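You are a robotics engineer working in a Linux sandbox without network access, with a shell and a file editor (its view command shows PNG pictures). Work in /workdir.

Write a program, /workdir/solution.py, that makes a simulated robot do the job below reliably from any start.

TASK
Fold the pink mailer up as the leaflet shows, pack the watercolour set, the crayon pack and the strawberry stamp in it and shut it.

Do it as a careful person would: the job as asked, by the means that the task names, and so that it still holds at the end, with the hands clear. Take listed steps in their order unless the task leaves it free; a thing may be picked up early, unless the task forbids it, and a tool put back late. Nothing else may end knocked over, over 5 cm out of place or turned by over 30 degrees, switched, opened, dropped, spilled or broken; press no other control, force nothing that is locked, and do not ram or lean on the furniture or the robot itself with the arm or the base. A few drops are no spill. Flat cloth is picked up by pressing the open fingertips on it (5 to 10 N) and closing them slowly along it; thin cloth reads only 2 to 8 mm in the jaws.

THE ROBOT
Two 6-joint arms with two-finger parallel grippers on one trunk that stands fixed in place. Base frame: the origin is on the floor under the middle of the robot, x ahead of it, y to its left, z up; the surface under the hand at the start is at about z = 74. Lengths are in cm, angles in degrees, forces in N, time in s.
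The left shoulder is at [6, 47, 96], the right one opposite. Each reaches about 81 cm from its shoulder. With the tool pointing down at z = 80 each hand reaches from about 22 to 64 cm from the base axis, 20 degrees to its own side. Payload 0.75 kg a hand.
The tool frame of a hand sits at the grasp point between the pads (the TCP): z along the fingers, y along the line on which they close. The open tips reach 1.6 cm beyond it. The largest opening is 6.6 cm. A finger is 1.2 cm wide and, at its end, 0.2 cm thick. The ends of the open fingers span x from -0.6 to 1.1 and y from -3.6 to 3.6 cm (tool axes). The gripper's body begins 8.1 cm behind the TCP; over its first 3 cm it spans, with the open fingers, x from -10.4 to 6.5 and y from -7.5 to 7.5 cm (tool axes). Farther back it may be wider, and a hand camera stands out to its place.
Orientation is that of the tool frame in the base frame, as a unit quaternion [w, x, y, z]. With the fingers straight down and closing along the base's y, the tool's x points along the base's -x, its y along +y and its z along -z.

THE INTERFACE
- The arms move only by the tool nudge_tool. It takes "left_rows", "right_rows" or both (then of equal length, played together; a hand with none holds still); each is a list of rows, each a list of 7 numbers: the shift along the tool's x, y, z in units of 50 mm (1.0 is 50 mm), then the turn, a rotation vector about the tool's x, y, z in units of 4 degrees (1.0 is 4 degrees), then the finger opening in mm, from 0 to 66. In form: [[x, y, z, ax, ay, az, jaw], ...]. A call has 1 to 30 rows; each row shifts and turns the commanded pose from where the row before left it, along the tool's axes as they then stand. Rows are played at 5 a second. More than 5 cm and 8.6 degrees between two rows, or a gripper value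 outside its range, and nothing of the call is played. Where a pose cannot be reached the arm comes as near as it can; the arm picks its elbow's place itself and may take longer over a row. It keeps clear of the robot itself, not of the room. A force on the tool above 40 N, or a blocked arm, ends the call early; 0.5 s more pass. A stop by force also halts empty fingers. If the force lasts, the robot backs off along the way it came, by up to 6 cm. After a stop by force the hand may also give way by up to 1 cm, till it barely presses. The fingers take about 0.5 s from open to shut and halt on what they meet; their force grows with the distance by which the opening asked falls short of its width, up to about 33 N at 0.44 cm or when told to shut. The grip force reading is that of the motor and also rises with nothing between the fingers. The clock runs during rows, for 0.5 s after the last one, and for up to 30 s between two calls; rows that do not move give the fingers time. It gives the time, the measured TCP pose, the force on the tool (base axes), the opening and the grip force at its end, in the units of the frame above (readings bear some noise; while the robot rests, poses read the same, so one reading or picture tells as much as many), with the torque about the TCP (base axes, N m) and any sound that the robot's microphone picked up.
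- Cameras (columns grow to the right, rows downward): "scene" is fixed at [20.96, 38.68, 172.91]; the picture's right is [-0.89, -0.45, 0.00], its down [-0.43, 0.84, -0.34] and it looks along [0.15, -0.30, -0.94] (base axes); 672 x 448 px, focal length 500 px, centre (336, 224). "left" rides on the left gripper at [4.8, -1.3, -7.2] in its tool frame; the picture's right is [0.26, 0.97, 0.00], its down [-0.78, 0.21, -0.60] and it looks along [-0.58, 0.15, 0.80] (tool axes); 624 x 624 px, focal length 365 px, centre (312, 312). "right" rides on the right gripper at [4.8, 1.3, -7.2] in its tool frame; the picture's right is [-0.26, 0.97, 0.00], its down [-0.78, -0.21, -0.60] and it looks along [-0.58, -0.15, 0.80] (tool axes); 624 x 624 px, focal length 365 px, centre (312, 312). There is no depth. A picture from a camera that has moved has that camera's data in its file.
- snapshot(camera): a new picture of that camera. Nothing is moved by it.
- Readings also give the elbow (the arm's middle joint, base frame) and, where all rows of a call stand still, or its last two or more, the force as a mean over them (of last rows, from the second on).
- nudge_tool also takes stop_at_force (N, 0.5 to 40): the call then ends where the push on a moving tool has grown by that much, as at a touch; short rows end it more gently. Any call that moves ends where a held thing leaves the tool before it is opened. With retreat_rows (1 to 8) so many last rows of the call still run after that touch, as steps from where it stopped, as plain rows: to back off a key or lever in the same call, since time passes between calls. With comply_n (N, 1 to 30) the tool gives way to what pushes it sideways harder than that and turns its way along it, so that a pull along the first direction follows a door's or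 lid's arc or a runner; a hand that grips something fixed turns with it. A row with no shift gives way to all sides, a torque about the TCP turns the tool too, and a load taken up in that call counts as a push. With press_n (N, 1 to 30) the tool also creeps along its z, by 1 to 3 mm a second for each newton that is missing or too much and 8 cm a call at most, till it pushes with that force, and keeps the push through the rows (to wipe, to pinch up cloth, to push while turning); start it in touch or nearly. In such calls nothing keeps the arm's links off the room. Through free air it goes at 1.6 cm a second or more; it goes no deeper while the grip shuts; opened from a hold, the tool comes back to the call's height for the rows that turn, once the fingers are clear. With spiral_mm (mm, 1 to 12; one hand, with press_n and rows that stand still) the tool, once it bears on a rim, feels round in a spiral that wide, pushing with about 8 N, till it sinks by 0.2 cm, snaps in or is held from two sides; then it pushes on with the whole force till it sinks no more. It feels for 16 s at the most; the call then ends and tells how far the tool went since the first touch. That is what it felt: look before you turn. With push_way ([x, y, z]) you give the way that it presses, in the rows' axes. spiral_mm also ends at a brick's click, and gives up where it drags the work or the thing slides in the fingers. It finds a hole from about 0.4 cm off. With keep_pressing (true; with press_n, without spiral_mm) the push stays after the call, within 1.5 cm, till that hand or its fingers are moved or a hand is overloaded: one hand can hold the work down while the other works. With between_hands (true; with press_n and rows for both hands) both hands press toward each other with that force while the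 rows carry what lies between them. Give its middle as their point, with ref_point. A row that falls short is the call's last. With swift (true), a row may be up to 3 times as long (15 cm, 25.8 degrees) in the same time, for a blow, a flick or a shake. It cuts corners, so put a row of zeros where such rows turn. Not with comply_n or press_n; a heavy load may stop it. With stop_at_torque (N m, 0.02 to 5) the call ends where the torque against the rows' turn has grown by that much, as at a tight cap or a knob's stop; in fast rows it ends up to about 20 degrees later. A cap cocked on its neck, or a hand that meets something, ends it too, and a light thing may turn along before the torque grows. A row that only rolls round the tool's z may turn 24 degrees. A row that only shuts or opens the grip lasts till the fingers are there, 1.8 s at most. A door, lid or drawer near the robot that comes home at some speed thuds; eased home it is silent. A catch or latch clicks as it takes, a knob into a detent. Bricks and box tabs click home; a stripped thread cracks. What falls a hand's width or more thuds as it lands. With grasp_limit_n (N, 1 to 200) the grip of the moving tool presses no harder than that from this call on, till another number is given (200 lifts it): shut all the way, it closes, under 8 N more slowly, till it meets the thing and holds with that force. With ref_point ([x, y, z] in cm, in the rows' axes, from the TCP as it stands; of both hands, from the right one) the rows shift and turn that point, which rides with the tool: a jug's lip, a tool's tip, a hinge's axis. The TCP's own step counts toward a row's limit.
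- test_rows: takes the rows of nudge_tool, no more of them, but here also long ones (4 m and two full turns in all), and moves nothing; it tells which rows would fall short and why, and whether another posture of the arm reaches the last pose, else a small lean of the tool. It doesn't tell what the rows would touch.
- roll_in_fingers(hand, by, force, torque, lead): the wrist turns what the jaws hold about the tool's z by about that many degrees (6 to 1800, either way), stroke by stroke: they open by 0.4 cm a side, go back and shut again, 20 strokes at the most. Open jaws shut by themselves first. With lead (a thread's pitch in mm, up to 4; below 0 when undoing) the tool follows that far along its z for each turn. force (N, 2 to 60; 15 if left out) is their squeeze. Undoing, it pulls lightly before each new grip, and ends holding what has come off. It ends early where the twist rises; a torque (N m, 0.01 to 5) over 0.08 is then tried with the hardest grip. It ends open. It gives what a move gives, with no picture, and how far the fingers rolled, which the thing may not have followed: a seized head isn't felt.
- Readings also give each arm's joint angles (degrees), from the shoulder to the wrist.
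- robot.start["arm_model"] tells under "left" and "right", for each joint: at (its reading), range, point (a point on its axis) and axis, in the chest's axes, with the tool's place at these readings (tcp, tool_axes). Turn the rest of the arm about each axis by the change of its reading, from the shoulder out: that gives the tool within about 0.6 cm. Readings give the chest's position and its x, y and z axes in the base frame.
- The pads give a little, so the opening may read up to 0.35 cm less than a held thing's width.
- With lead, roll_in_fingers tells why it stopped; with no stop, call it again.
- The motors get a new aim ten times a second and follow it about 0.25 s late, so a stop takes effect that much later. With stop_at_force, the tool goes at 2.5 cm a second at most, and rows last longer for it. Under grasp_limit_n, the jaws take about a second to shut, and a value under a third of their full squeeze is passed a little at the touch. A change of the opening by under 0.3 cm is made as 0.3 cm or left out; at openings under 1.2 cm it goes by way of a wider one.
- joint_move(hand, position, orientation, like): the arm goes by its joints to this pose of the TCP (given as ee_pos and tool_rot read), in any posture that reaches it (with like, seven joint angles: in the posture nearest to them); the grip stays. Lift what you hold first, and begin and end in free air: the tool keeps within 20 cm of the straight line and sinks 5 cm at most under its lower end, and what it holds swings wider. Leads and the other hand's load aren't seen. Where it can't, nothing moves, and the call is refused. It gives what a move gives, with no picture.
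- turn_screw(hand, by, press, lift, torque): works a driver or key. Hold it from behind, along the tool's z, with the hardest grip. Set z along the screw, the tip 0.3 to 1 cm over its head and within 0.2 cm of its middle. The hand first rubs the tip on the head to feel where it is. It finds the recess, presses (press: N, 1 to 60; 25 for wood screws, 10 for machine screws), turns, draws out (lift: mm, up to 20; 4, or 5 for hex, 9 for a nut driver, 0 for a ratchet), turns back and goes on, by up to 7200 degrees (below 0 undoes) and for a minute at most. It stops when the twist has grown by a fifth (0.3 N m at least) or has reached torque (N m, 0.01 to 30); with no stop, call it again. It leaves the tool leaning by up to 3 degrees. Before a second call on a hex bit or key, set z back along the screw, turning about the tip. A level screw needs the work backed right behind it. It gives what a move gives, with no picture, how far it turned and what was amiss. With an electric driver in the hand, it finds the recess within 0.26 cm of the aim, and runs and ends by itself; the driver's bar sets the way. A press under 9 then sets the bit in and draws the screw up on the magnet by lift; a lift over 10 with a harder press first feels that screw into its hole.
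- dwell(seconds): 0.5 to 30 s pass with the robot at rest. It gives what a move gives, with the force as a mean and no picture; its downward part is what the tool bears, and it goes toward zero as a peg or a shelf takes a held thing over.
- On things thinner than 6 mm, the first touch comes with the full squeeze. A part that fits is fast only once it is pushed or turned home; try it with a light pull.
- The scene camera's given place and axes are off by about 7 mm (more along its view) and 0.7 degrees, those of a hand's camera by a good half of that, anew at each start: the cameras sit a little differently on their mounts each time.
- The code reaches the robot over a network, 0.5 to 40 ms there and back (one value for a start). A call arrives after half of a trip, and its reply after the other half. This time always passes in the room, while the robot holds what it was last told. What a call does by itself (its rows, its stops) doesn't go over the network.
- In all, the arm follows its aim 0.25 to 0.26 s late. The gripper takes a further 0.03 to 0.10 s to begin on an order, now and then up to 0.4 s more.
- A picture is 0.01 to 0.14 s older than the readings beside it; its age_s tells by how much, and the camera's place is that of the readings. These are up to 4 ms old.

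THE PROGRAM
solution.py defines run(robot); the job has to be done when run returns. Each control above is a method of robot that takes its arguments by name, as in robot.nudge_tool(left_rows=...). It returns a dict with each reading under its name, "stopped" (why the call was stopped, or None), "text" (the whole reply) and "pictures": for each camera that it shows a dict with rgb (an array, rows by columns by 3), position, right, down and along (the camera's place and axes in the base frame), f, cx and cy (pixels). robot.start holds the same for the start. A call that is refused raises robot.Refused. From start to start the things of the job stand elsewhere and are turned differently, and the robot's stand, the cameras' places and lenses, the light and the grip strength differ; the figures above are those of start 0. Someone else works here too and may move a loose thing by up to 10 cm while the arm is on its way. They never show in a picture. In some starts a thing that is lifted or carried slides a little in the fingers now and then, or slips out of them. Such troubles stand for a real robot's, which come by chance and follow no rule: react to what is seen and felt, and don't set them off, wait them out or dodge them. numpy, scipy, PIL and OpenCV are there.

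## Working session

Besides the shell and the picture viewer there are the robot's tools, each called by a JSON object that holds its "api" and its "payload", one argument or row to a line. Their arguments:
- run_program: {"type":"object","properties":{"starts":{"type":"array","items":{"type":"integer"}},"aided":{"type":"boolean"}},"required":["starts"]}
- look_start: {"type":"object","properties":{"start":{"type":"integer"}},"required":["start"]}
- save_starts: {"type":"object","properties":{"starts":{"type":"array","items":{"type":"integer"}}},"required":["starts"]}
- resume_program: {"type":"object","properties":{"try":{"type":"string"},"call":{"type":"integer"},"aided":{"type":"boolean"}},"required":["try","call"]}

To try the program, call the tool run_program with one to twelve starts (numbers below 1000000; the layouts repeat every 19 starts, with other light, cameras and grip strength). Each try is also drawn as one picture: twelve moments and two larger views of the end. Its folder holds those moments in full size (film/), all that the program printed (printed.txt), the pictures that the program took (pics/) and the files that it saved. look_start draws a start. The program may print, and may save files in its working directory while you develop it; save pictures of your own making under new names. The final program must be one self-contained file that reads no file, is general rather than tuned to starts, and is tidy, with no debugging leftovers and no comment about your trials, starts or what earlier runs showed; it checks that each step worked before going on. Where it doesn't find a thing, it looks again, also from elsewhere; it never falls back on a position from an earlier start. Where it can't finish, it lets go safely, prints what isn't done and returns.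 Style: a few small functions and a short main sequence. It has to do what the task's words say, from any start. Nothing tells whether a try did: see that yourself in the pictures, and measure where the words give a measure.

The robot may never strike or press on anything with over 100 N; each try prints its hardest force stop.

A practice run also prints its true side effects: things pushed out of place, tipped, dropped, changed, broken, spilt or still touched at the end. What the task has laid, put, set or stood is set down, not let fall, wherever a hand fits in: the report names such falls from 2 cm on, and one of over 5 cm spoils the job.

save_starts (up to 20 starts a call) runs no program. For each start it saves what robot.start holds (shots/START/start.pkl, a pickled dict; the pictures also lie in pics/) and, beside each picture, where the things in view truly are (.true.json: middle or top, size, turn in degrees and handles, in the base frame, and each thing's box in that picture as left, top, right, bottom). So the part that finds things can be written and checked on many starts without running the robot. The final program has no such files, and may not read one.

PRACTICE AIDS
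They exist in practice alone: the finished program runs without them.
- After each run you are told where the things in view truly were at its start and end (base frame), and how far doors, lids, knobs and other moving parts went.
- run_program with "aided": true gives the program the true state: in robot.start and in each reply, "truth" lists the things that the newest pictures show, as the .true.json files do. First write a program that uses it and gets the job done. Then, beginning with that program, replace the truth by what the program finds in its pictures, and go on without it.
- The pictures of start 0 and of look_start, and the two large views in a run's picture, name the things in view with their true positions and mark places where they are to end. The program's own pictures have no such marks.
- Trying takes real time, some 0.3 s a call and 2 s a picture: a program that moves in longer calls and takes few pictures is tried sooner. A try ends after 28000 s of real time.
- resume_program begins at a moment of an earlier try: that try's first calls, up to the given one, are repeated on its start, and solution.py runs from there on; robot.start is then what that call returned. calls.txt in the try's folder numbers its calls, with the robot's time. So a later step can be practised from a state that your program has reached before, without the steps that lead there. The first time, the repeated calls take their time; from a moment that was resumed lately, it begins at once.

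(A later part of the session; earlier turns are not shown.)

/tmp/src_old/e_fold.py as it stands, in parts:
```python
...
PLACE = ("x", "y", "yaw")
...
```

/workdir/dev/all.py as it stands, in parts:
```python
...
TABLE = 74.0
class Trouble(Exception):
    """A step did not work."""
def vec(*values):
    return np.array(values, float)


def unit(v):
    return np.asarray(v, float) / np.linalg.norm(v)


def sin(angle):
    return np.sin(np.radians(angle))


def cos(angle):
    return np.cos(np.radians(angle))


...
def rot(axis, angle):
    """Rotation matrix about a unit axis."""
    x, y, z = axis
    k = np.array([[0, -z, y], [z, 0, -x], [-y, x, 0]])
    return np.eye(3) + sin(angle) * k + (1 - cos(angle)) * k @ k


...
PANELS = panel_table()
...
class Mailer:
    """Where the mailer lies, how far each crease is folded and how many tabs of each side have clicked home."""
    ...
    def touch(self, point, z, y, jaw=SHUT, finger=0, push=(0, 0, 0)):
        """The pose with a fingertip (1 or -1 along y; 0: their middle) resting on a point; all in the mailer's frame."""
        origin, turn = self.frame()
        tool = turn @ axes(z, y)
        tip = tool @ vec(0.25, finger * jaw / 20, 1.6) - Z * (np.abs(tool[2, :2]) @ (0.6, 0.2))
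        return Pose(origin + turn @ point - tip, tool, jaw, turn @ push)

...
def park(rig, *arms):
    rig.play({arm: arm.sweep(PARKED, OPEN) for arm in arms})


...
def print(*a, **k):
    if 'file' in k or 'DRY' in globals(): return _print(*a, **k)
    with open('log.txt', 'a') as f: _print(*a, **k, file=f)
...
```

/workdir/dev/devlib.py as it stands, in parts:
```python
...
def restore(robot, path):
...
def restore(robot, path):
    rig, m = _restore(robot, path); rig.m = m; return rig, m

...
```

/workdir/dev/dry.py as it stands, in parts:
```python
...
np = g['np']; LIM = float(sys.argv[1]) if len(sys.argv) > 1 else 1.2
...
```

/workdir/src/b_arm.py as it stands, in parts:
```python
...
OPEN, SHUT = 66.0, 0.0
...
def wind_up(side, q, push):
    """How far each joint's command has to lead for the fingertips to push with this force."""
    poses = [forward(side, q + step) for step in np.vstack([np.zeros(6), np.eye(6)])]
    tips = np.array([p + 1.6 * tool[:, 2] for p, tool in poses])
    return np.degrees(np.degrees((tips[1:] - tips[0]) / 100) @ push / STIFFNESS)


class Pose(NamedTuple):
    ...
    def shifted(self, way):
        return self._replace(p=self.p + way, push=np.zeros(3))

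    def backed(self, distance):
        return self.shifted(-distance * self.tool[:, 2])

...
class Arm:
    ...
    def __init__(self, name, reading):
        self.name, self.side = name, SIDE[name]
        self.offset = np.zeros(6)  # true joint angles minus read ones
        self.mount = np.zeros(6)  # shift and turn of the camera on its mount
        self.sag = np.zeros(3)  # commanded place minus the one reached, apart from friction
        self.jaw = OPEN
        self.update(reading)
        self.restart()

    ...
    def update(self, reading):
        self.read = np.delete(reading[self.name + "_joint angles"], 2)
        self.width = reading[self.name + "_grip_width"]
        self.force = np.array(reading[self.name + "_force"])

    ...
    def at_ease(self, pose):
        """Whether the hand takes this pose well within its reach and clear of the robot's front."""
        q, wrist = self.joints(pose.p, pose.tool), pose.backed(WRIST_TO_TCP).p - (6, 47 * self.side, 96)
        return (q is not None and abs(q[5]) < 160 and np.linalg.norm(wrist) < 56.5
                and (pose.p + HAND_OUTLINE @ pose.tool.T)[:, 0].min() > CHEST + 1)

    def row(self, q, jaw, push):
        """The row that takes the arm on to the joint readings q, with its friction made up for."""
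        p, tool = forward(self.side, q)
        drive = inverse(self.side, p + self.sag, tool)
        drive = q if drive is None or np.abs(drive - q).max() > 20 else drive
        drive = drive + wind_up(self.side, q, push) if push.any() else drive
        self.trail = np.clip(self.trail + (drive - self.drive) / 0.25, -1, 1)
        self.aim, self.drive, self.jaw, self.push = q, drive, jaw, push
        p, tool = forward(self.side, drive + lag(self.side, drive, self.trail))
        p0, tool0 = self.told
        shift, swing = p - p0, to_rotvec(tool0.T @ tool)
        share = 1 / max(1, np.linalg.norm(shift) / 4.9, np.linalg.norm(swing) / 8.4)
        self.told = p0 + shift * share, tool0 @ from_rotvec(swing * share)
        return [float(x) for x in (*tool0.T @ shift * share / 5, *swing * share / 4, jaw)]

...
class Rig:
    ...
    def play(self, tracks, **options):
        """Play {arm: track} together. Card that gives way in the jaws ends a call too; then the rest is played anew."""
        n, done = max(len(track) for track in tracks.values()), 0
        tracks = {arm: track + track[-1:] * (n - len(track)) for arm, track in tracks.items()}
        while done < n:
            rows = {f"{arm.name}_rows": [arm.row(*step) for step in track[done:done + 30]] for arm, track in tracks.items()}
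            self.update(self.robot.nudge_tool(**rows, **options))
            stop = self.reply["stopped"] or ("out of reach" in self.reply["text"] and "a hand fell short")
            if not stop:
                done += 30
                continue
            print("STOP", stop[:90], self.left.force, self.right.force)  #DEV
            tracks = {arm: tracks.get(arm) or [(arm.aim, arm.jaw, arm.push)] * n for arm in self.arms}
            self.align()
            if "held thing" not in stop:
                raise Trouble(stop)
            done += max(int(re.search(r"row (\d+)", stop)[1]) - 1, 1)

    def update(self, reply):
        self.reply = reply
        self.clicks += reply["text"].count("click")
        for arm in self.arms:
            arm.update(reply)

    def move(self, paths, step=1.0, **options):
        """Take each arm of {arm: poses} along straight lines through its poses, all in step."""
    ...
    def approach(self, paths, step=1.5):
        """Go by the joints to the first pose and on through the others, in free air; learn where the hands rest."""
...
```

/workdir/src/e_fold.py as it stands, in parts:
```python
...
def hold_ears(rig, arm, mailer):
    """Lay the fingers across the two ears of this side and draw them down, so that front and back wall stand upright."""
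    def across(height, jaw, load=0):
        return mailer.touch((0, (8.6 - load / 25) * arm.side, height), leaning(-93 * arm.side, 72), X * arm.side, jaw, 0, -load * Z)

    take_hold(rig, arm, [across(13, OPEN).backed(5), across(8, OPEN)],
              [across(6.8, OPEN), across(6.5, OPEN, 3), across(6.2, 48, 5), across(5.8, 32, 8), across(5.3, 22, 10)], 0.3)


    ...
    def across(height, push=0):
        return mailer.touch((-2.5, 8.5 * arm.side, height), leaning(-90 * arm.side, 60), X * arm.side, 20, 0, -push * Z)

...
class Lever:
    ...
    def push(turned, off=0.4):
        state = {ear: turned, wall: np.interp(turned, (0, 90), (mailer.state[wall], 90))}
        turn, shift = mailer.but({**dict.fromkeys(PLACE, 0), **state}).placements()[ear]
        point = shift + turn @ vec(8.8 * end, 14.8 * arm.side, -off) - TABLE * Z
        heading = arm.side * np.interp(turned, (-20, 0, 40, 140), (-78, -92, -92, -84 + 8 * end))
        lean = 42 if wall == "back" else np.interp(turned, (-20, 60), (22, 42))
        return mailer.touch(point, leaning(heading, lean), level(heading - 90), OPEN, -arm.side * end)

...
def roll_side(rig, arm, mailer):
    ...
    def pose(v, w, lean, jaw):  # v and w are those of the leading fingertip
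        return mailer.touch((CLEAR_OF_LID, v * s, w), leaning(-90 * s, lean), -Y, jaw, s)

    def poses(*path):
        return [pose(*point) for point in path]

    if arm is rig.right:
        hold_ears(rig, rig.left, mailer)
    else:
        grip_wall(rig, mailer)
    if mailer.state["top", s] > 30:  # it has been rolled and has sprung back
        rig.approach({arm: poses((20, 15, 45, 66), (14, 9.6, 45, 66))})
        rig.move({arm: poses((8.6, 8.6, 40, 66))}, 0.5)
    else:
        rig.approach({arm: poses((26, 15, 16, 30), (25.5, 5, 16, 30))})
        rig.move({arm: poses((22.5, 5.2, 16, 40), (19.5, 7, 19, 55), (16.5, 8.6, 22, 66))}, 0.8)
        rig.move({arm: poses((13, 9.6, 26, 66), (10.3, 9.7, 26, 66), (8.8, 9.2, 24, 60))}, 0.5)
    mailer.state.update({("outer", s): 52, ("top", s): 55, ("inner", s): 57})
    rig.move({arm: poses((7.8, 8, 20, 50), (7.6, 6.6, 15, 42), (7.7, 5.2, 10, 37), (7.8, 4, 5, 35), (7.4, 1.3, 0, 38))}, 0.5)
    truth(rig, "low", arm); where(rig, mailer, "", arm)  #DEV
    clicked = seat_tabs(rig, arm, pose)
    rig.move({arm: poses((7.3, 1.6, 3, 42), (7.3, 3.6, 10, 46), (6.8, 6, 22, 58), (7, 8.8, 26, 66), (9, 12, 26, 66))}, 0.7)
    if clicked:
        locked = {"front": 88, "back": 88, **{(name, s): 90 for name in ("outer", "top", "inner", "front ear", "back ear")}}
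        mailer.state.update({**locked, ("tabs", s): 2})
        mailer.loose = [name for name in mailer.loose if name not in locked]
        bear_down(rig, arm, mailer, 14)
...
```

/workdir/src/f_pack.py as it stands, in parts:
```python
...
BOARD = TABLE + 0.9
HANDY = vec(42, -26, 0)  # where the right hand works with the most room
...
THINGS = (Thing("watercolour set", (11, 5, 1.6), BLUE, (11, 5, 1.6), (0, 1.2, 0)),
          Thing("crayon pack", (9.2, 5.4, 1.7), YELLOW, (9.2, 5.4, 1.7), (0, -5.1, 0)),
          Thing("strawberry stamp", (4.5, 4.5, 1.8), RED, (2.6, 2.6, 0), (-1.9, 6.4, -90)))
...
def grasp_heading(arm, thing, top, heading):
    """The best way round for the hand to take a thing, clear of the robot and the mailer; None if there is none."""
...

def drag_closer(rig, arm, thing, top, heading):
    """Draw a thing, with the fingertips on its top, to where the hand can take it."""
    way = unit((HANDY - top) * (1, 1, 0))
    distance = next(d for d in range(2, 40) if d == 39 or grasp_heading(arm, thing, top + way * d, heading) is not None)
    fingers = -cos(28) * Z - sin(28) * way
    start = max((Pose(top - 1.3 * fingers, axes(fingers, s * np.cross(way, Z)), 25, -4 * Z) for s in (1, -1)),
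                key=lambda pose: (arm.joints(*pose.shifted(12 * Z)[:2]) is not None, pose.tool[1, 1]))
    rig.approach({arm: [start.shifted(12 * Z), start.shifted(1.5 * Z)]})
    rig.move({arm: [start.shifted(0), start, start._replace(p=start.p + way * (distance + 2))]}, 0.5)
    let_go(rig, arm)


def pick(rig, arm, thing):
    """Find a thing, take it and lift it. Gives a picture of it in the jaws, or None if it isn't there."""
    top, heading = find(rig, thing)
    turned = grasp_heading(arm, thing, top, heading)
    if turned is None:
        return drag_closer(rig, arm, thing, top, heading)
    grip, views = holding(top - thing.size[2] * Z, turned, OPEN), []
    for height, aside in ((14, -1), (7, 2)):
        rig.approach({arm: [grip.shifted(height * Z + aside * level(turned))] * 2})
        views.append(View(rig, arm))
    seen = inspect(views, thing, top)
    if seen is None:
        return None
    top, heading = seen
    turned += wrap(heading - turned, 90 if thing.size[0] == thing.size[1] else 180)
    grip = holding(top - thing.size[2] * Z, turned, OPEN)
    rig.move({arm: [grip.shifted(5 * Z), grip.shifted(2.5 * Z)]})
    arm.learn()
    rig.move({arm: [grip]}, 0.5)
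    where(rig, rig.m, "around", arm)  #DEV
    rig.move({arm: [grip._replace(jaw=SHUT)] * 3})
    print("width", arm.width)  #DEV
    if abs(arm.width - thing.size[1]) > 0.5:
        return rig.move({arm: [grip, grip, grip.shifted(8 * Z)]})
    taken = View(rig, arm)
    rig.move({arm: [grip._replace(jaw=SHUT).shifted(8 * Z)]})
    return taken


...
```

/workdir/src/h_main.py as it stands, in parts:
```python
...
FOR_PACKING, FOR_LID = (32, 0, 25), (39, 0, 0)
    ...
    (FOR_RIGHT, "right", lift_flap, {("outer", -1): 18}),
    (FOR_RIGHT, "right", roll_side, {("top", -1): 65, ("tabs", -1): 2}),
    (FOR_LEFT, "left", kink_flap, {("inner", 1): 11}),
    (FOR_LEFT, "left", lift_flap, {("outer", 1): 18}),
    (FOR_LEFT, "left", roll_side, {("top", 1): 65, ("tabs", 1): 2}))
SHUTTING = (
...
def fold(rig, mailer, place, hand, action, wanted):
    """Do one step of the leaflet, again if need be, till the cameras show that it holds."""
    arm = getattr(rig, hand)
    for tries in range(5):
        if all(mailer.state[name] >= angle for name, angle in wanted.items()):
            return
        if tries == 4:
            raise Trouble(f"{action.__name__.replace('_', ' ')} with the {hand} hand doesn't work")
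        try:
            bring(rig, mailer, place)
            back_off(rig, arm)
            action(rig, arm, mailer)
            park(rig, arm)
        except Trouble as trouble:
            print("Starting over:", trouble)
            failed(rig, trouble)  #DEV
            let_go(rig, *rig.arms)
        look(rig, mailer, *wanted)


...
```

```bash
cd /workdir; cat dev/devlib.py dev/e32.py dev/dryf.sh; sed -n 1,80p dev/fuzz.py; cat dev/clear.py
```

```text
import pickle, os, sys, time
np.set_printoptions(precision=2, suppress=True, linewidth=200)
class Counted:
    def __init__(self, robot, n=0):
        self._r, self.n, self.start, self.Refused = robot, n, robot.start, robot.Refused
    def __getattr__(self, name):
        f = getattr(self._r, name)
        def g(**k):
            self.n += 1
            return f(**k)
        return g
def checkpoint(tag, rig, mailer, **extra):
    d = dict(arms=[dict(a.__dict__) for a in rig.arms], rig={k: v for k, v in rig.__dict__.items() if k not in ('robot', 'left', 'right', 'arms', 'views', 'reply', 'm')}, mailer=dict(mailer.__dict__), n=rig.robot.n, extra=extra)
    pickle.dump(d, open(f'ck_{tag}.pkl', 'wb')); print('CHECKPOINT', tag, 'call', rig.robot.n)
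def restore(robot, path):
    d = pickle.load(open(path, 'rb'))
    rig = Rig.__new__(Rig); rig.clicks = 0; rig.__dict__.update(d['rig']); rig.robot = Counted(robot, d['n']) if robot else None
    rig.arms = []
    for a in d['arms']:
        arm = Arm.__new__(Arm); arm.push = np.zeros(3); arm.__dict__.update(a); rig.arms.append(arm)
    rig.left, rig.right = rig.arms
    m = Mailer(0, 0, 0); m.__dict__.update(d['mailer']); m.state = {('tabs', 1): 0, ('tabs', -1): 0, **m.state}
    return rig, m
def overlay(view, mailer, name=None):
    im = view.rgb.copy()
    for o in mailer.outlines():
        o = in_front(o, view)
        if len(o) > 2: cv2.polylines(im, [np.round(np.clip(view.project(o), -3e3, 3e3) * 8).astype(np.int32)], True, (0, 255, 0), 1, cv2.LINE_AA, 3)
    if name: cv2.imwrite(name, im[..., ::-1])
    return im
def dump_views(name, views, mailer):
    pickle.dump(([dict({k: v for k, v in v.__dict__.items() if k not in ('rig', 'arm')}, armname=v.arm.name if v.arm else None) for v in views], dict(mailer.state)), open(name, 'wb'))
def load_views(name, rig):
    ds, st = pickle.load(open(name, 'rb')); out = []
    for d in ds:
        v = View.__new__(View); v.__dict__.update(d); v.rig = rig; v.arm = getattr(rig, d['armname']) if d['armname'] else None; out.append(v)
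    m = Mailer(0, 0, 0); m.state.update(st)
    return out, m
def short(n):
    w = n.replace('pink mailer', '').split()
    return ''.join(x[0] for x in w).upper() if len(w) > 1 else (w[0] if w else 'box')
KEYS = {'front ear': 'front ear', 'back ear': 'back ear', 'lid wing': 'wing', 'outer wall': 'outer', 'wall top': 'top', 'inner wall': 'inner'}
def true_state(T, yaw0):
    st = {}; axis = {}; piv = {}; cen = {}
    for t in T:
        if t['name'] == 'pink mailer': st.update(x=t['centre'][0], y=t['centre'][1], yaw=wrap(t['yaw'] + 90), tilt=t['tilt'])
        if 'now' in t and t['name'].startswith('pink'):
            w = t['name'].replace('pink mailer ', '').split(); s = {'left': 1, 'right': -1}.get(w[0])
            key = (KEYS[' '.join(w[1:])], s) if s else {'front wall': 'front', 'back wall': 'back', 'lid': 'lid'}.get(' '.join(w), 'tuck')
            st[key] = t['now']; axis[key] = np.array(t['axis']) * (s or 1); piv[key] = np.array(t['pivot']); cen[key] = np.array(t['centre'])
    Tm = rot(Z, st.get('yaw', yaw0))
    def elev(name):
        for s in (1, -1):
            if (name, s) in axis: a = Tm.T @ axis[name, s]; return np.degrees(np.arctan2(a[2], a[0]))
    if 'back' not in st and elev('back ear') is not None: st['back'] = elev('back ear')
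    if 'front' not in st and elev('front ear') is not None: st['front'] = -elev('front ear')
    if 'lid' not in st and 'back' in st and elev('wing') is not None: st['lid'] = wrap(elev('wing') - st['back'])
    for s in (1, -1):
        for k in ('top', 'inner'):
            if (k, s) in piv and ('outer', s) not in st and k == 'top' and 'x' in st:
                a = Tm.T @ (piv[k, s] - (st['x'], st['y'], 74.15)); st['outer', s] = np.degrees(np.arctan2(a[2], a[1] * s - 10.83))
    return st
def show(st):
    n = lambda k: k if isinstance(k, str) else 'LR'[k[1] < 0] + ''.join(w[0] for w in k[0].split())
    return ' '.join(f"{n(k)}={v:.{1 if k in ('x', 'y') else 0}f}" for k, v in st.items() if abs(v) > 2.5 or k in ('x', 'y', 'yaw'))
def truth(rig, tag='', *arms):
    T = []
    if globals().get('QUIET'): return
    for a in arms or (None,): v = View(rig, a); T += rig.truth or []
    st = true_state(T, rig.m.state['yaw']); rig.true = st
    print(f'[{tag}] #{rig.robot.n}', show({k: st[k] for k in ['x', 'y', 'yaw', 'tilt', *PANELS] if k in st and (k in rig.m.loose or k not in PANELS or abs(st[k] - 90) > 6)}))
    return v
def where(rig, mailer, tag='', *arms):
    o, T = mailer.frame()
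    print(f'  ({tag})', *[f"{a.name[0]} miss {(T.T @ (a.pose()[0] - a.goal()[0])).round(1)} {np.linalg.norm(to_rotvec(a.pose()[1].T @ a.goal()[1])):.0f}deg F {a.force.round()} w {a.width}" for a in arms or rig.arms])
def tipat(arm, m, finger=0):
    o, T = m.frame(); p, R = arm.pose()
    return T.T @ (p + R @ vec(0.25, finger * arm.width / 2, 1.6) - o)
def relook(rig, m, tag='', arms=(None,), extra={}):
    v = truth(rig, tag, *arms[::-1])
    m.state.update({k: x for k, x in rig.true.items() if k != 'tilt'})
    e = fit_mailer([v], m, {'x': 1, 'y': 1, 'yaw': 3, **extra}, (12, 8, 4))
    print('    fit', len(e), np.median(np.abs(e)).round(2), np.round([m.state[k] for k in ('x', 'y', 'yaw', *extra)], 2))
    return v
STATES = {}
def _state(rig):
    import copy
    return copy.deepcopy(dict(arms=[dict(a.__dict__) for a in rig.arms], rig={k: v for k, v in rig.__dict__.items() if k not in ('robot', 'left', 'right', 'arms', 'views', 'reply', 'm', 'truth')}, mailer=dict(rig.m.__dict__), n=rig.robot.n))
def _save(rig):
    if getattr(rig, 'm', None) is not None and hasattr(rig.robot, 'n'):
        STATES[rig.robot.n] = _state(rig); pickle.dump(STATES, open('states.pkl', 'wb'))
_play = Rig.play
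def _play2(self, tracks, **o):
    _save(self); r = _play(self, tracks, **o); _save(self); return r
Rig.play = _play2
def at(robot, name, n):
    """state of try `name` after call n"""
    S = pickle.load(open(f'/workdir/runs/{name}/states.pkl', 'rb'))
    k = max(k for k in S if k <= n); d = S[k]; d['n'] = n; print('resumed from state', k, 'at call', n)
    pickle.dump(d, open('/tmp/_ck.pkl', 'wb'))
    rig, m = restore(robot, '/tmp/_ck.pkl'); STATES.update({j: s for j, s in S.items() if j < k})
    return rig, m
_restore = restore
def restore(robot, path):
    rig, m = _restore(robot, path); rig.m = m; return rig, m

_update = Rig.update
def _update2(self, reply):
    _update(self, reply)
    for l in reply['text'].split('\n'):
        if any(w in l for w in ('sound', 'click', 'heard', 'thud', 'microphone')): print('  SOUND', self.robot.n if hasattr(self.robot, 'n') else '', l[:150])
Rig.update = _update2
def record(rig, m, views, creases):
    rig_prior[:] = [dict(m.state), creases, time.process_time()]
rig_prior = []
def report(rig, m, views, errors, creases):
    st = true_state([t for v in views for t in v.truth or []], m.state['yaw']); rig.true = st; rig.truth = [t for v in views for t in v.truth or []]
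    n = lambda k: k if isinstance(k, str) else 'LR'[k[1] < 0] + ''.join(w[0] for w in k[0].split())
    keys = [k for k in ('x', 'y', 'yaw', *PANELS) if k in PLACE or k in m.loose and (abs(m.state[k]) > 6 or abs(st.get(k, 0)) > 6 or k in rig_prior[1]) or k not in m.loose and abs(st.get(k, m.state[k]) - m.state[k]) > 6]
    def one(k):
        d = 1 if k in ('x', 'y') else 0
        off = k in st and abs(st[k] - m.state[k]) > (0.45 if d else 1.5 if k == 'yaw' else 5)
        return f"{n(k)}={m.state[k]:.{d}f}" + (f"(!{st[k]:.{d}f})" if off else '')
    print(f"[look] #{rig.robot.n} t={rig.reply['time_s']:.0f}", *map(one, keys), f"e={np.mean(np.abs(errors) < 2):.2f}", *(['TILT', st['tilt']] if st.get('tilt', 0) > 2 else []))
    with open('looks.pkl', 'ab') as f:
        pickle.dump(([dict({k: v for k, v in v.__dict__.items() if k not in ('rig', 'arm', 'truth', 'rgb')}, png=cv2.imencode('.png', v.rgb)[1], armname=v.arm.name if v.arm else None) for v in views], rig_prior[0], rig_prior[1], st, rig.robot.n), f)
    _save(rig)
def failed(rig, e):
    import traceback; print('   at', [f'{f.name}:{f.lineno}' for f in traceback.extract_tb(e.__traceback__)][1:-1], rig.robot.n)
    if 'DRY' in globals(): raise e
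    truth(rig, 'trouble')
def items(rig, m):
    o, T = m.frame()
    for t in {t['name']: t for t in rig.truth or []}.values():
        if t['name'] in [x.name for x in THINGS]: print('   ', t['name'], (T.T @ (t['centre'] - o)).round(1), wrap(t['yaw'] - m.state['yaw'], 180).round(), t['tilt'])
def steps(rig, m, first=0, last=99):
    todo = [(fold, x) for x in FOLDING] + [(pack, (x,)) for x in THINGS] + [(fold, x) for x in SHUTTING]
    for i, (f, args) in list(enumerate(todo))[first:last]:
        print('==', i, args[0].name if f is pack else args[2].__name__, 'from call', rig.robot.n); _save(rig)
        try: f(rig, m, *args)
        except Exception as e:
            if 'DRY' in globals(): raise
            import traceback; print('FAILED', repr(e), [f'{f.name}:{f.lineno}' for f in traceback.extract_tb(e.__traceback__)], rig.robot.n); return truth(rig, 'failed')
    let_go(rig, *rig.arms); print('END')

_print = print
def print(*a, **k):
    if 'file' in k or 'DRY' in globals(): return _print(*a, **k)
    with open('log.txt', 'a') as f: _print(*a, **k, file=f)
def at_any(robot, *options):
    def off(o):
        S = pickle.load(open(f'/workdir/runs/{o[0]}/states.pkl', 'rb')); d = S[max(k for k in S if k <= o[1])]
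        return sum(np.abs(np.delete(robot.start[a['name'] + '_joint angles'], 2) - a['read']).sum() for a in d['arms'])
    o = min(options, key=off); print('AT', o, round(off(o), 1))
    return (*at(robot, *o[:2]), *o[2:])
def run(robot):
    if 'DRY' in globals():
        rig, m = restore(robot, '/workdir/runs/017_start5/ck_ready.pkl')
        park(rig, *rig.arms); NOTES.clear()
    else:
        rig = Rig(Counted(robot)); m = rig.m = get_ready(rig)
    steps(rig, m)
_T = {'w': (52.5, -29.1, -86), 'c': (43.7, -30, -81), 's': (59, -28.2, -79)}
_seat = seat_tabs
class _V:
    def __init__(s, *a): pass
def _find(rig, th): x, y, h = _T[th.name[0]]; return vec(x, y, 76.5), h
DRY_STUBS = dict(View=_V, find=_find, inspect=lambda v, th, top: _find(None, th), locate=lambda v, th, g, *a: (g, 0, 1), slippage=lambda *a: 0, items=lambda *a: None, seat_tabs=lambda *a: _seat(*a) or True)
DRY_LOOK = {('wing', 1): [22, 48], 'back': [44, 79], 'front': [17, 85]}
#!/bin/bash
cd /workdir; ./build.sh $1 && python3 dev/dry.py $2 | grep -v '^drag:.*\(dummy-wing\|finger-back ear\|rail-plate 2\)'
"""dry runs with the mailer anywhere within tolerance and random joint offsets: lists what can't be reached"""
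import sys, os, io, contextlib, traceback, collections
os.makedirs('/tmp/dry', exist_ok=True); os.chdir('/tmp/dry')
g = {'__name__': 'sol', 'DRY': True}
exec(compile(open('/workdir/solution.py').read(), 'solution.py', 'exec'), g)
np = g['np']; rng = np.random.default_rng(int(sys.argv[2]) if len(sys.argv) > 2 else 0)
class Fake:
    start = {}; Refused = Exception
    def __getattr__(self, n): return lambda **k: {}
worst = {}; STAGE = ['']
def play(self, tracks, **o):
    fr = [f for f in traceback.extract_stack() if f.filename == 'solution.py' and f.name not in ('move', 'approach', 'park', 'run', 'steps', 'fold', 'take_hold', 'let_go', 'bring')][-2:]
    tag = STAGE[0] + ' ' + '/'.join(f'{f.name}:{f.lineno}' for f in fr)
    for arm, track in tracks.items():
        Q = np.array([t[0] for t in track]); d = np.minimum(Q - g['JOINT_LOW'], g['JOINT_HIGH'] - Q)
        j = int(d.min(0).argmin()); key = (tag, arm.name, j + 1); worst[key] = min(worst.get(key, 99), d.min())
        q, jaw, arm.push = track[-1]; arm.aim = arm.read = q; arm.jaw = jaw; arm.width = jaw / 10 or 4.98
    self.reply = {'text': '', 'stopped': None}
g["Rig"].align = lambda s: None; g["Rig"].play = play; g['Rig'].update = lambda s, r: None
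for n in ('truth', 'relook', 'checkpoint', 'where', 'check', 'report', '_save'): g[n] = lambda *a, **k: None
LOOK = {}
def look(rig, m, *creases):
    for c in creases:
        if LOOK.get(c): m.state[c] = LOOK[c].pop(0)
g['look'] = look; g.update(g.get('DRY_STUBS', {}))
_bring = g['bring']
def bring(rig, m, goal):
    was = [m.state[k] for k in g['PLACE']]; _bring(rig, m, goal)
    if was != [m.state[k] for k in g['PLACE']] or rng.random() < 0.2: m.state.update(zip(g['PLACE'], np.array(goal) + np.clip(rng.normal(0, 1, 3), -0.99, 0.99) * g['TOLERANCE']))
g['bring'] = bring
def pr(*a, **k):
    if a and a[0] == '==': STAGE[0] = str(a[1])
g['print'] = pr
fails = collections.defaultdict(list)
def failed(rig, e):
    tb = [f for f in traceback.extract_tb(e.__traceback__) if f.name not in ('move', 'approach', 'reach', 'fold', 'take_hold', '<listcomp>', '<dictcomp>', 'bring')]
    fails[STAGE[0] + ' ' + '/'.join(f'{f.name}:{f.lineno}' for f in tb)].append((str(e)[4:], np.round([rig.m.state[k] for k in g['PLACE']], 1).tolist()))
    raise Skip
class Skip(Exception): pass
g['failed'] = failed
N = int(sys.argv[1]) if len(sys.argv) > 1 else 10
for i in range(N):
    rig, m = g['restore'](Fake(), '/workdir/runs/017_start5/ck_ready.pkl'); g['park'](rig, *rig.arms)
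    for a in rig.arms: a.offset = rng.normal(0, 1, 6) * (0.8, 0.5, 0.5, 2.5, 1.5, 2.5)
    LOOK.update({k: list(v) for k, v in g['DRY_LOOK'].items()})
    try: g['steps'](rig, m)
    except Skip: pass
    except g['Trouble'] as e:
        with contextlib.suppress(Skip): failed(rig, e)
for k, v in fails.items(): print('FAIL', k, len(v), v[:2])
for k, v in worst.items():
    if v < 2.5: print('tight', k, round(v, 1))
"""hand model and clearances (dev only); exec'd into the solution's globals"""
def _box(x, y, z, s=1.0):
    g = np.stack(np.meshgrid(*[np.linspace(a, b, max(2, int((b - a) / s) + 1)) for a, b in (x, y, z)], indexing='ij'), -1)
    k = np.ones(g.shape[:3], bool); k[1:-1, 1:-1, 1:-1] = False
    return g[k]
_BODY = {'rail': _box((-2.3, 2.3), (-7.5, 7.5), (-11.1, -8.1)), 'cam': _box((2, 6.5), (-3, 3), (-11, -6.8)), 'dummy': _box((-10.4, -2), (-2.6, 2.6), (-13, -8.1)), 'wrist': _box((-3, 3), (-3, 3), (-23, -11), 1.5)}
def hand_points(arm, q, jaw):
    p, T = forward(arm.side, q + arm.offset); parts = dict(_BODY)
    t = np.linspace(0.35, 1, 8)
    parts['finger'] = np.array([(0.25 + a * (0.6 + 1.1 * k), s * (jaw / 20 + b * (0.2 + 2.2 * k)), 1.6 - 9.7 * k) for k in t for a in (-1, 1) for b in (0, 1) for s in (-1, 1)])
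    if globals().get('TIPS'): parts['tip'] = np.array([(0.25 + a * (0.6 + 1.1 * k), s * (jaw / 20 + b * (0.2 + 2.2 * k)), 1.6 - 9.7 * k) for k in np.linspace(0, 0.4, 6) for a in (-1, 1) for b in (0, 1) for s in (-1, 1)])
    out = {k: p + v @ T.T for k, v in parts.items()}
    w = p - T[:, 2] * WRIST_TO_TCP; qq = q + arm.offset
    e = vec(6, 47 * arm.side, 96) + rot(Z, -arm.side * qq[0]) @ rot(Y, qq[1] + ELBOW_BEND) @ Z * UPPER_ARM
    out['forearm'] = np.array([w + (e - w) * k + d * 3 for k in np.linspace(0, 0.7, 12) for d in np.vstack([np.eye(3), -np.eye(3)])])
    return out
def _poly_dist(P, outline):
    a, b = outline, np.roll(outline, -1, 0); d = b - a
    t = np.clip(((P[:, None, :2] - a[:, :2]) * d[:, :2]).sum(-1) / (d[:, :2] ** 2).sum(-1), 0, 1)
    dist = np.linalg.norm(P[:, None, :2] - a[:, :2] - t[..., None] * d[:, :2], axis=-1).min(1)
    cross = ((a[:, 1] > P[:, None, 1]) != (b[:, 1] > P[:, None, 1])) & (P[:, None, 0] < a[:, 0] + (P[:, None, 1] - a[:, 1]) * d[:, 0] / (d[:, 1] + 1e-12))
    return np.hypot(np.where(cross.sum(1) % 2, 0, dist), P[:, 2] - 0.15)
def clearances(rig, m, arm, q, jaw, others):
    out = {}; H = hand_points(arm, q, jaw); pl = m.placements()
    for part, P in H.items():
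        if part != 'finger': out[part, 'table'] = P[:, 2].min() - TABLE
        out[part, 'plate'] = np.hypot(np.maximum(P[:, 0] - 17.8, 0), np.maximum(np.maximum(P[:, 2] - 86.5, 80 - P[:, 2]), 0)).min()
        for name, (_, _, _, o) in PANELS.items():
            T, s = pl[name]
            if abs(T[2, 2]) > 0.999 and abs((s + T @ o[0])[2] - TABLE) < 0.5: continue
            out[part, name] = _poly_dist((P - s) @ T, o).min()
        if others is not None: out[part, 'other hand'] = np.linalg.norm(P[::3, None] - others[::3], axis=-1).min()
    return out
```

```bash
cd /workdir; grep -h '^STOP' runs/08*_start*/log.txt runs/07*_start*/log.txt | cut -c1-170 | sed 's/row [0-9]*/row N/' | sort | uniq -c | sort -rn | head -40; ls runs/085_start12; sed -n '/^== 15/,$p' runs/085_start12/log.txt | head -40
```

```text
     10 STOP stopped in row N (left hand): the force on the tool passed its limit at 40 N (the readings
      8 STOP stopped in row N (right hand): the force on the tool passed its limit at 40 N (the reading
      1 STOP stopped in row N (right hand): the held thing left the tool; the commanded pose is now the [1.  0.8 1.7] [ 0.8  0.4 -0.3]
      1 STOP stopped in row N (right hand): the held thing left the tool; the commanded pose is now the [0.8 0.7 1.5] [-4.2 -1.4  2. ]
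      1 STOP stopped in row N (right hand): the held thing left the tool; the commanded pose is now the [-4.2  1.1  3.3] [-6.2 -8.6  0.4]
      1 STOP stopped in row N (right hand): the held thing left the tool; the commanded pose is now the [-3.1  1.1  3.3] [-2.8 -4.4 -0.6]
      1 STOP stopped in row N (right hand): the held thing left the tool; the commanded pose is now the [-2.   1.7  3.3] [5.  8.3 3.2]
      1 STOP stopped in row N (right hand): the held thing left the tool; the commanded pose is now the [-1.8  1.7  3.4] [5.2 8.  1.9]
      1 STOP stopped in row N (right hand): the held thing left the tool; the commanded pose is now the [-1.7  0.3  3.3] [ 5.1 10.5  1.6]
      1 STOP stopped in row N (right hand): the held thing left the tool; the commanded pose is now the [-1.3 -0.6  2.5] [-1.2 -2.1  1.2]
      1 STOP stopped in row N (right hand): the held thing left the tool; the commanded pose is now the [-1.2  0.9  3.1] [5.5 8.8 1.7]
      1 STOP stopped in row N (right hand): the held thing left the tool; the commanded pose is now the [-1.1  0.9  2.8] [ 7.2 13.9  0.9]
      1 STOP stopped in row N (right hand): the held thing left the tool; the commanded pose is now the [-1.1  0.7  4.2] [-0.2 -1.6 -0.4]
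      1 STOP stopped in row N (right hand): the held thing left the tool; the commanded pose is now the [-1.1  0.1  2.8] [ 0.2 -1.8  0. ]
      1 STOP stopped in row N (right hand): the held thing left the tool; the commanded pose is now the [-0.9 -1.4  1.7] [2.  3.9 1. ]
      1 STOP stopped in row N (right hand): the held thing left the tool; the commanded pose is now the [-0.4 -1.6 -0.6] [4.4 1.5 1.3]
      1 STOP stopped in row N (right hand): the held thing left the tool; the commanded pose is now the [-0.4 -0.3  2.8] [-1.8 -4.1  0.4]
      1 STOP stopped in row N (right hand): the held thing left the tool; the commanded pose is now the [-0.4  0.8  0.9] [ 0.6 -0.4  0.1]
      1 STOP stopped in row N (right hand): the held thing left the tool; the commanded pose is now the [-0.3  1.4  3.5] [ 7.5 12.9  4.3]
      1 STOP stopped in row N (right hand): the held thing left the tool; the commanded pose is now the [-0.2  1.7  2.7] [-3.3 -5.6  0. ]
      1 STOP stopped in row N (right hand): the held thing left the tool; the commanded pose is now the [ 1.1 -0.4  1.7] [1.8 3.4 0.2]
      1 STOP stopped in row N (right hand): the held thing left the tool; the commanded pose is now the [ 0.4 -0.4  2.9] [2.8 5.2 0.6]
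      1 STOP stopped in row N (right hand): the held thing left the tool; the commanded pose is now th [0.7 0.9 1.7] [-0.7 -0.4 -0.6]
      1 STOP stopped in row N (right hand): the held thing left the tool; the commanded pose is now th [-3.5  1.9  4.5] [-1.  -1.9  0.7]
      1 STOP stopped in row N (right hand): the held thing left the tool; the commanded pose is now th [-0.5  0.7  3.6] [ 8.  13.3  2.9]
      1 STOP stopped in row N (right hand): the force on the tool passed its limit at 55 N (the reading [-1.7  2.9  1.5] [ 9.2 16.5  2.1]
      1 STOP stopped in row N (right hand): the force on the tool passed its limit at 52 N (the reading [ 1.9  0.1 -1. ] [-1.2 -2.7  2. ]
      1 STOP stopped in row N (right hand): the force on the tool passed its limit at 46 N (the reading [-1.4  0.3  1.3] [ 7.8 14.5  3.8]
      1 STOP stopped in row N (right hand): the force on the tool passed its limit at 46 N (the reading [-0.7  2.   2.9] [-2.5 -2.4 -0.2]
      1 STOP stopped in row N (right hand): the force on the tool passed its limit at 42 N (the readin
      1 STOP stopped in row N (right hand): the force on the tool passed its limit at 40 N (the reading [-6.9  3.9  4.4] [-1.2 -1.2  2.6]
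      1 STOP stopped in row N (right hand): the force on the tool passed its limit at 40 N (the reading [-4.2  3.7  4.7] [ 3.8  5.1 -1.2]
      1 STOP stopped in row N (right hand): the force on the tool passed its limit at 40 N (the reading [-3.9  1.6  2.8] [ 9.7 16.1  3.1]
      1 STOP stopped in row N (right hand): the force on the tool passed its limit at 40 N (the reading [-3.7  1.7  4.8] [-5.  -7.5 -0.7]
      1 STOP stopped in row N (right hand): the force on the tool passed its limit at 40 N (the reading [-3.6  1.2  4.5] [ 8.9 14.4  5. ]
      1 STOP stopped in row N (right hand): the force on the tool passed its limit at 40 N (the reading [-3.1  0.3  2.3] [ 7.9 13.2  4.3]
      1 STOP stopped in row N (right hand): the force on the tool passed its limit at 40 N (the readin [3.1 1.2 0.8] [ 4.2  5.2 -0.2]
      1 STOP stopped in row N (right hand): the force on the tool passed its limit at 40 N (the readin [0.6 2.  1. ] [ 5.2  8.  -1.2]
      1 STOP stopped in row N (right hand): the force on the tool passed its limit at 40 N (the readin [0.2 2.4 1.9] [3.1 2.1 0.5]
      1 STOP stopped in row N (right hand): the force on the tool passed its limit at 40 N (the readin [0.1 1.  2.8] [5.4 6.9 0.9]
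calls.txt
film
film.png
log.txt
looks.pkl
pics
printed.txt
solution.py
states.pkl
views.pkl
== 15 strawberry stamp from call 383
find strawberry stamp [ 59.  -23.3  76.7] 80 0.59
[look] #393 t=1039 x=32.6(!33.1) y=-0.7 yaw=26 e=0.95
find strawberry stamp [ 58.7 -23.7  76.7] 10 0.6
[look] #403 t=1060 x=32.5(!33.1) y=-0.7 yaw=25 e=0.95
find strawberry stamp [ 58.7 -23.7  76.7] 80 0.66
[look] #413 t=1081 x=32.6(!33.1) y=-0.6 yaw=26 e=0.95
find strawberry stamp [ 58.3 -23.7  76.7] 10 0.58
[look] #423 t=1101 x=32.5(!33.1) y=-0.8 yaw=26 e=0.93
find strawberry stamp [ 58.7 -23.7  76.7] 80 0.63
[look] #433 t=1122 x=32.5(!33.1) y=-0.8 yaw=26 e=0.93
find strawberry stamp [ 58.  -24.   76.7] 40 0.6
[look] #443 t=1144 x=32.6(!33.1) y=-0.7 yaw=26 e=0.93
find strawberry stamp [ 58.3 -24.   76.7] 60 0.59
[look] #453 t=1165 x=32.6(!33.1) y=-0.7 yaw=26 e=0.95
find strawberry stamp [ 58.3 -24.   76.7] 10 0.59
[look] #463 t=1186 x=32.5(!33.1) y=-0.7 yaw=26 e=0.94
FAILED Trouble("the strawberry stamp can't be packed") ['steps:1513', 'pack:1235'] 463
[failed] #464 x=33.1 y=-0.5 yaw=26 lid=4
```

```bash
cd /workdir; python3 - <<'E'
import json,glob
for s in range(19):
    fs=sorted(glob.glob(f'shots/{s}/pics/*scene*.true.json')+glob.glob(f'shots/{s}/*scene*.true.json'))
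    if not fs: print(s,'none'); continue
    T=json.load(open(fs[0]))
    T=T if isinstance(T,list) else T.get('things',T)
    print(s,' | '.join(f"{t['name'][:6]} {t['centre'][0]:.1f},{t['centre'][1]:.1f} {t.get('yaw',0):.0f}" for t in T if not t['name'].startswith('pink mailer ')))
print([ (t['name'],t.get('size')) for t in T if not t['name'].startswith('pink mailer ')])
E
```

```text
0 pink m 28.8,18.9 -97 | waterc 45.3,-25.5 64 | crayon 53.4,-29.1 69 | strawb 37.3,-21.9 71 | prize  45.3,-25.5 66
1 pink m 37.8,14.6 -66 | waterc 57.0,-29.6 93 | crayon 65.7,-28.8 98 | strawb 48.2,-30.4 100 | prize  57.0,-29.6 95
2 pink m 32.1,14.5 -81 | waterc 49.9,-26.8 -75 | crayon 41.5,-29.5 -70 | strawb 58.3,-24.2 -68 | prize  49.9,-26.8 -73
3 pink m 30.0,6.0 -115 | waterc 42.3,-35.2 47 | crayon 48.9,-41.0 52 | strawb 35.7,-29.4 54 | prize  42.3,-35.2 49
4 pink m 29.6,2.8 -62 | waterc 38.8,-34.3 -1 | crayon 39.0,-43.1 4 | strawb 38.6,-25.5 6 | prize  38.8,-34.3 1
5 pink m 31.0,2.2 -102 | waterc 52.5,-29.1 -86 | crayon 43.7,-30.0 -81 | strawb 61.2,-28.2 -79
6 pink m 26.9,7.5 -105 | waterc 37.8,-31.4 -177 | crayon 37.0,-22.7 -172 | strawb 38.7,-40.2 -170 | prize  37.8,-31.4 -175
7 pink m 30.4,13.6 -61 | waterc 40.6,-24.7 -81 | crayon 31.9,-26.4 -76 | strawb 49.2,-23.1 -74 | prize  40.6,-24.7 -79
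8 pink m 27.8,5.0 -67 | waterc 36.2,-31.0 138 | crayon 41.8,-24.3 143 | strawb 30.6,-37.8 145 | prize  36.2,-31.0 140
9 pink m 28.3,14.2 -80 | waterc 45.3,-32.4 -29 | crayon 41.4,-40.2 -24 | strawb 49.2,-24.5 -22 | prize  45.3,-32.4 -27
10 pink m 26.3,6.4 -68 | waterc 44.9,-32.8 161 | crayon 47.4,-24.4 166 | strawb 42.4,-41.2 168 | prize  44.9,-32.8 163
11 pink m 32.0,-2.1 -90 | waterc 42.5,-29.1 112 | crayon 50.6,-25.6 117 | strawb 34.5,-32.6 119 | prize  42.5,-29.1 114
12 pink m 35.2,18.0 -125 | waterc 51.1,-25.3 -76 | crayon 42.7,-27.7 -71 | strawb 59.6,-22.8 -69
13 pink m 28.5,3.7 -68 | waterc 32.0,-33.8 -101 | crayon 23.3,-32.4 -96 | strawb 40.7,-35.2 -94 | prize  32.0,-33.8 -99
14 pink m 29.1,3.0 -109 | waterc 39.3,-29.3 -90 | crayon 30.5,-29.6 -85 | strawb 48.1,-29.0 -83 | prize  39.3,-29.3 -88
15 pink m 28.7,10.1 -115 | waterc 43.6,-28.3 -104 | crayon 35.0,-26.5 -99 | strawb 52.2,-30.1 -97 | prize  43.6,-28.3 -102
16 pink m 29.3,2.2 -76 | waterc 35.6,-26.6 -94 | crayon 26.8,-26.2 -89 | strawb 44.4,-27.0 -87
17 pink m 32.9,12.6 -81 | waterc 39.8,-30.0 59 | crayon 47.5,-34.3 64 | strawb 32.2,-25.7 66 | prize  39.8,-30.0 61
18 pink m 37.6,9.4 -54 | waterc 42.2,-26.1 -67 | crayon 34.2,-29.8 -62 | strawb 50.2,-22.4 -60 | prize  42.2,-26.1 -65
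[('pink mailer', [21.6, 13.3, 0.3]), ('watercolour set', [11.0, 5.0, 1.6]), ('crayon pack', [9.2, 5.4, 1.7]), ('strawberry stamp', [4.5, 4.5, 1.8]), ('prize board', [14.0, 26.0, 0.9])]
```

```bash
cd /workdir; python3 - <<'E'
import re
def sub(path, old, new):
    s = open(path).read(); assert s.count(old) == 1, (path, old, s.count(old)); open(path, 'w').write(s.replace(old, new))
sub('src/e_fold.py', "across(5.8, 32, 8), across(5.3, 22, 10)]", "across(5.8, 32, 7), across(5.5, 22, 6)]")
sub('src/e_fold.py', '''    if mailer.state["top", s] > 30:  # it has been rolled and has sprung back
        rig.approach({arm: poses((20, 15, 45, 66), (14, 9.6, 45, 66))})
        rig.move({arm: poses((8.6, 8.6, 40, 66))}, 0.5)
''', '''    if mailer.state["top", s] + mailer.state["inner", s] > 75:  # it has been rolled and has sprung back
        rig.approach({arm: poses((20, 15, 45, 66), (14, 9.6, 45, 66))})
        rig.move({arm: poses((8.6, 8.6, 40, 66), (7.4, 7.6, 33, 54))}, 0.5)
''')
sub('src/e_fold.py', "(10.3, 9.7, 26, 66), (8.8, 9.2, 24, 60))}, 0.5)", "(10.3, 9.7, 26, 66), (8.8, 9.2, 24, 60), (7.8, 8, 20, 50))}, 0.5)")
sub('src/e_fold.py', "poses((7.8, 8, 20, 50), (7.6, 6.6, 15, 42),", "poses((7.6, 6.6, 15, 42),")
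sub('src/h_main.py', '{("top", -1): 65, ("tabs", -1): 2}', '{("outer", -1): 80, ("inner", -1): 80, ("tabs", -1): 2}')
sub('src/h_main.py', '{("top", 1): 65, ("tabs", 1): 2}', '{("outer", 1): 80, ("inner", 1): 80, ("tabs", 1): 2}')
sub('src/b_arm.py', "        self.jaw = OPEN\n        self.update(reading)", "        self.vigour = 1.0  # share of a planned push that is made; less after an overload\n        self.jaw = OPEN\n        self.update(reading)")
sub('src/b_arm.py', "wind_up(self.side, q, push) if push.any()", "wind_up(self.side, q, push * self.vigour) if push.any()")
sub('src/b_arm.py', '''            if "held thing" not in stop:
                raise Trouble(stop)''', '''            if "held thing" not in stop:
                for arm in self.arms:
                    arm.vigour *= 0.8 if f"({arm.name} hand)" in stop else 1
                raise Trouble(stop)''')
sub('src/h_main.py', '''    arm = getattr(rig, hand)
''', '''    arm = getattr(rig, hand)
    rig.left.vigour = rig.right.vigour = 1.0
''')
s = open('src/f_pack.py').read()
a, b = s.index('def drag_closer'), s.index('def pick(')
s = s[:a] + '''def drag_closer(rig, arm, thing, top, heading):
    """Reach over a thing and draw it, with both fingertips behind it, to where the hand can take it."""
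    way = unit((HANDY - top) * (1, 1, 0))
    distance = next((d for d in range(15) if grasp_heading(arm, thing, top + way * d, heading) is not None), 15)
    behind = max(np.abs(way @ rot(Z, heading)) @ thing.size / 2, 3) + 2.3
    point = vec(*(top - behind * way)[:2], BOARD - TABLE + 0.7)
    start = max((Mailer(0, 0, 0).touch(point, -cos(34) * Z - sin(34) * way, s * np.cross(way, Z), 26) for s in (1, -1)),
                key=lambda pose: (arm.at_ease(pose.shifted(3 * way)), pose.tool[1, 1]))
    end = start.shifted(way * (distance + 3.5))
    rig.approach({arm: [start.backed(10), start.backed(3)]})
    rig.move({arm: [start, end, end.shifted(2 * Z - way), end.shifted(9 * Z)]}, 0.5)
    park(rig, arm)


''' + s[b:]
open('src/f_pack.py', 'w').write(s)
sub('dev/devlib.py', "arm.push = np.zeros(3); arm.__dict__.update(a)", "arm.push = np.zeros(3); arm.vigour = 1.0; arm.__dict__.update(a)")
E
cat > dev/e40.py <<'E'
def run(robot):
    rig, m = restore(robot, '/workdir/runs/017_start5/ck_ready.pkl')
    park(rig, *rig.arms); NOTES.clear()
    m.state.update(zip(PLACE, FOR_PACKING)); m.state.update({k: 90 for k in PANELS if k not in ('base', 'lid', 'tuck', ('wing', 1), ('wing', -1))})
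    for th, x, y, h in ((1, 65.7, -28.8, 98), (2, 58.3, -24.2, -68), (2, 61.2, -28.2, -79), (2, 59.6, -22.8, 20), (1, 23.3, -32.4, -96), (1, 26.8, -26.2, -89), (2, 30.6, -37.8, 145), (0,57,-29.6,93), (1, 22, -24, 80), (1, 24, -40, 100),(2,24,-30,45)):
        top = vec(x, y, BOARD + THINGS[th].size[2])
        gh = grasp_heading(rig.right, THINGS[th], top, h)
        print('==', th, x, y, h, gh)
        if gh is None:
            try: drag_closer(rig, rig.right, THINGS[th], top, h)
            except Trouble as e: print('TROUBLE', e)
E
sed -n 1,60p dev/dry.py; ./build.sh dev/e40.py && python3 dev/dry.py 2.5
```

```text
"""kinematic dry run of solution.py: catches unreachable poses, typos and tight clearances"""
import sys, os, io, contextlib, traceback
os.makedirs('/tmp/dry', exist_ok=True); os.chdir('/tmp/dry')
g = {'__name__': 'sol', 'DRY': True}
exec(compile(open('/workdir/solution.py').read(), 'solution.py', 'exec'), g)
exec(open('/workdir/dev/clear.py').read(), g)
np = g['np']; LIM = float(sys.argv[1]) if len(sys.argv) > 1 else 1.2
class Fake:
    start = {}; Refused = Exception
    def __getattr__(self, n): return lambda **k: {}
margins = g['MARGINS'] = []; notes = g['NOTES'] = {}
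def play(self, tracks, carrying=False, **o):
    where = [f for f in traceback.extract_stack() if f.filename == 'solution.py' and f.name not in ('move', 'approach', 'park', 'run', 'steps', 'fold', 'take_hold', 'let_go', 'bring')][-2:]
    tag = g['STAGE'][0] + ' ' + '/'.join(f'{f.name}:{f.lineno}' for f in where)
    n = max(len(t) for t in tracks.values()); g['TIPS'] = traceback.extract_stack()[-2].name != 'move'; tag += ' SWEEP' * g['TIPS']
    for i in range(n):
        for arm, track in tracks.items():
            q, jaw, arm.push = track[min(i, len(track) - 1)]
            arm.aim = arm.read = q; arm.jaw = jaw; arm.width = jaw / 10 or g.get("DRY_WIDTH", 4.98)
            d = np.minimum(q - g['JOINT_LOW'], g['JOINT_HIGH'] - q); margins.append((round(d.min()), tag, arm.name, int(d.argmin()) + 1, q.round(0)))
        if LIM > 0 and (i % 2 == 0 or i == n - 1 or g['TIPS']):
            for arm in tracks:
                other = self.left if arm is self.right else self.right
                O = np.vstack(list(g['hand_points'](other, other.aim, other.jaw).values()))
                for k, c in g['clearances'](self, self.m, arm, arm.aim, arm.jaw, O).items():
                    if c < (LIM + 1.5 if k[1] in ('plate', 'other hand') or g['TIPS'] else LIM - 0.7 if k[0] == 'finger' else LIM): d = notes.setdefault((tag, arm.name[0]), {}); d[k] = min(c, d.get(k, 9))
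    self.reply = {'text': '', 'stopped': None}
    return True
g["Rig"].align = lambda s: None; g["Rig"].play = play; g['Rig'].update = lambda s, r: None
for n in ('truth', 'relook', 'checkpoint', 'where', 'look', 'check', 'report'): g[n] = lambda *a, **k: None
def look(rig, m, *creases):
    for c in creases:
        if c in LOOK: m.state[c] = LOOK[c].pop(0) if LOOK[c] else m.state[c]
LOOK = g.get('DRY_LOOK', {}); g['look'] = look
g.update(g.get('DRY_STUBS', {}))
buf = io.StringIO(); g['STAGE'] = ['']
def pr(*a, **k):
    if a and a[0] == '==': g['STAGE'][0] = str(a[1])
    print(*a, **k)
g['print'] = pr
try:
    with contextlib.redirect_stdout(buf): g['run'](Fake())
    print('dry ok; least margin', min(margins, key=lambda x: x[0]) if margins else None)
except Exception:
    print(''.join(l for l in traceback.format_exc().splitlines(True)[-12:] if '^^' not in l and '~~' not in l))
for (tag, a), d in notes.items(): print(tag, a, '; '.join(f"{k[0]}-{k[1] if isinstance(k[1], str) else k[1][0] + ' ' + 'LR'[k[1][1] < 0]} {c:.1f}" for k, c in d.items()))
dry ok; least margin (7, '1 drag_closer:1146', 'right', 2, array([ 19.,  61.,  50., -19.,  38.,  41.]))
1 drag_closer:1145 SWEEP r tip-plate 3.5
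1 drag_closer:1145 r finger-plate 1.1; rail-plate 1.2; cam-plate 1.6
1 drag_closer:1146 r rail-plate 0.0; cam-plate 0.0; finger-plate 0.0; wrist-plate 3.1
2 drag_closer:1145 r cam-plate 2.8; finger-plate 3.1
2 drag_closer:1146 r cam-plate 0.0; finger-plate 1.6; rail-plate 2.9
```

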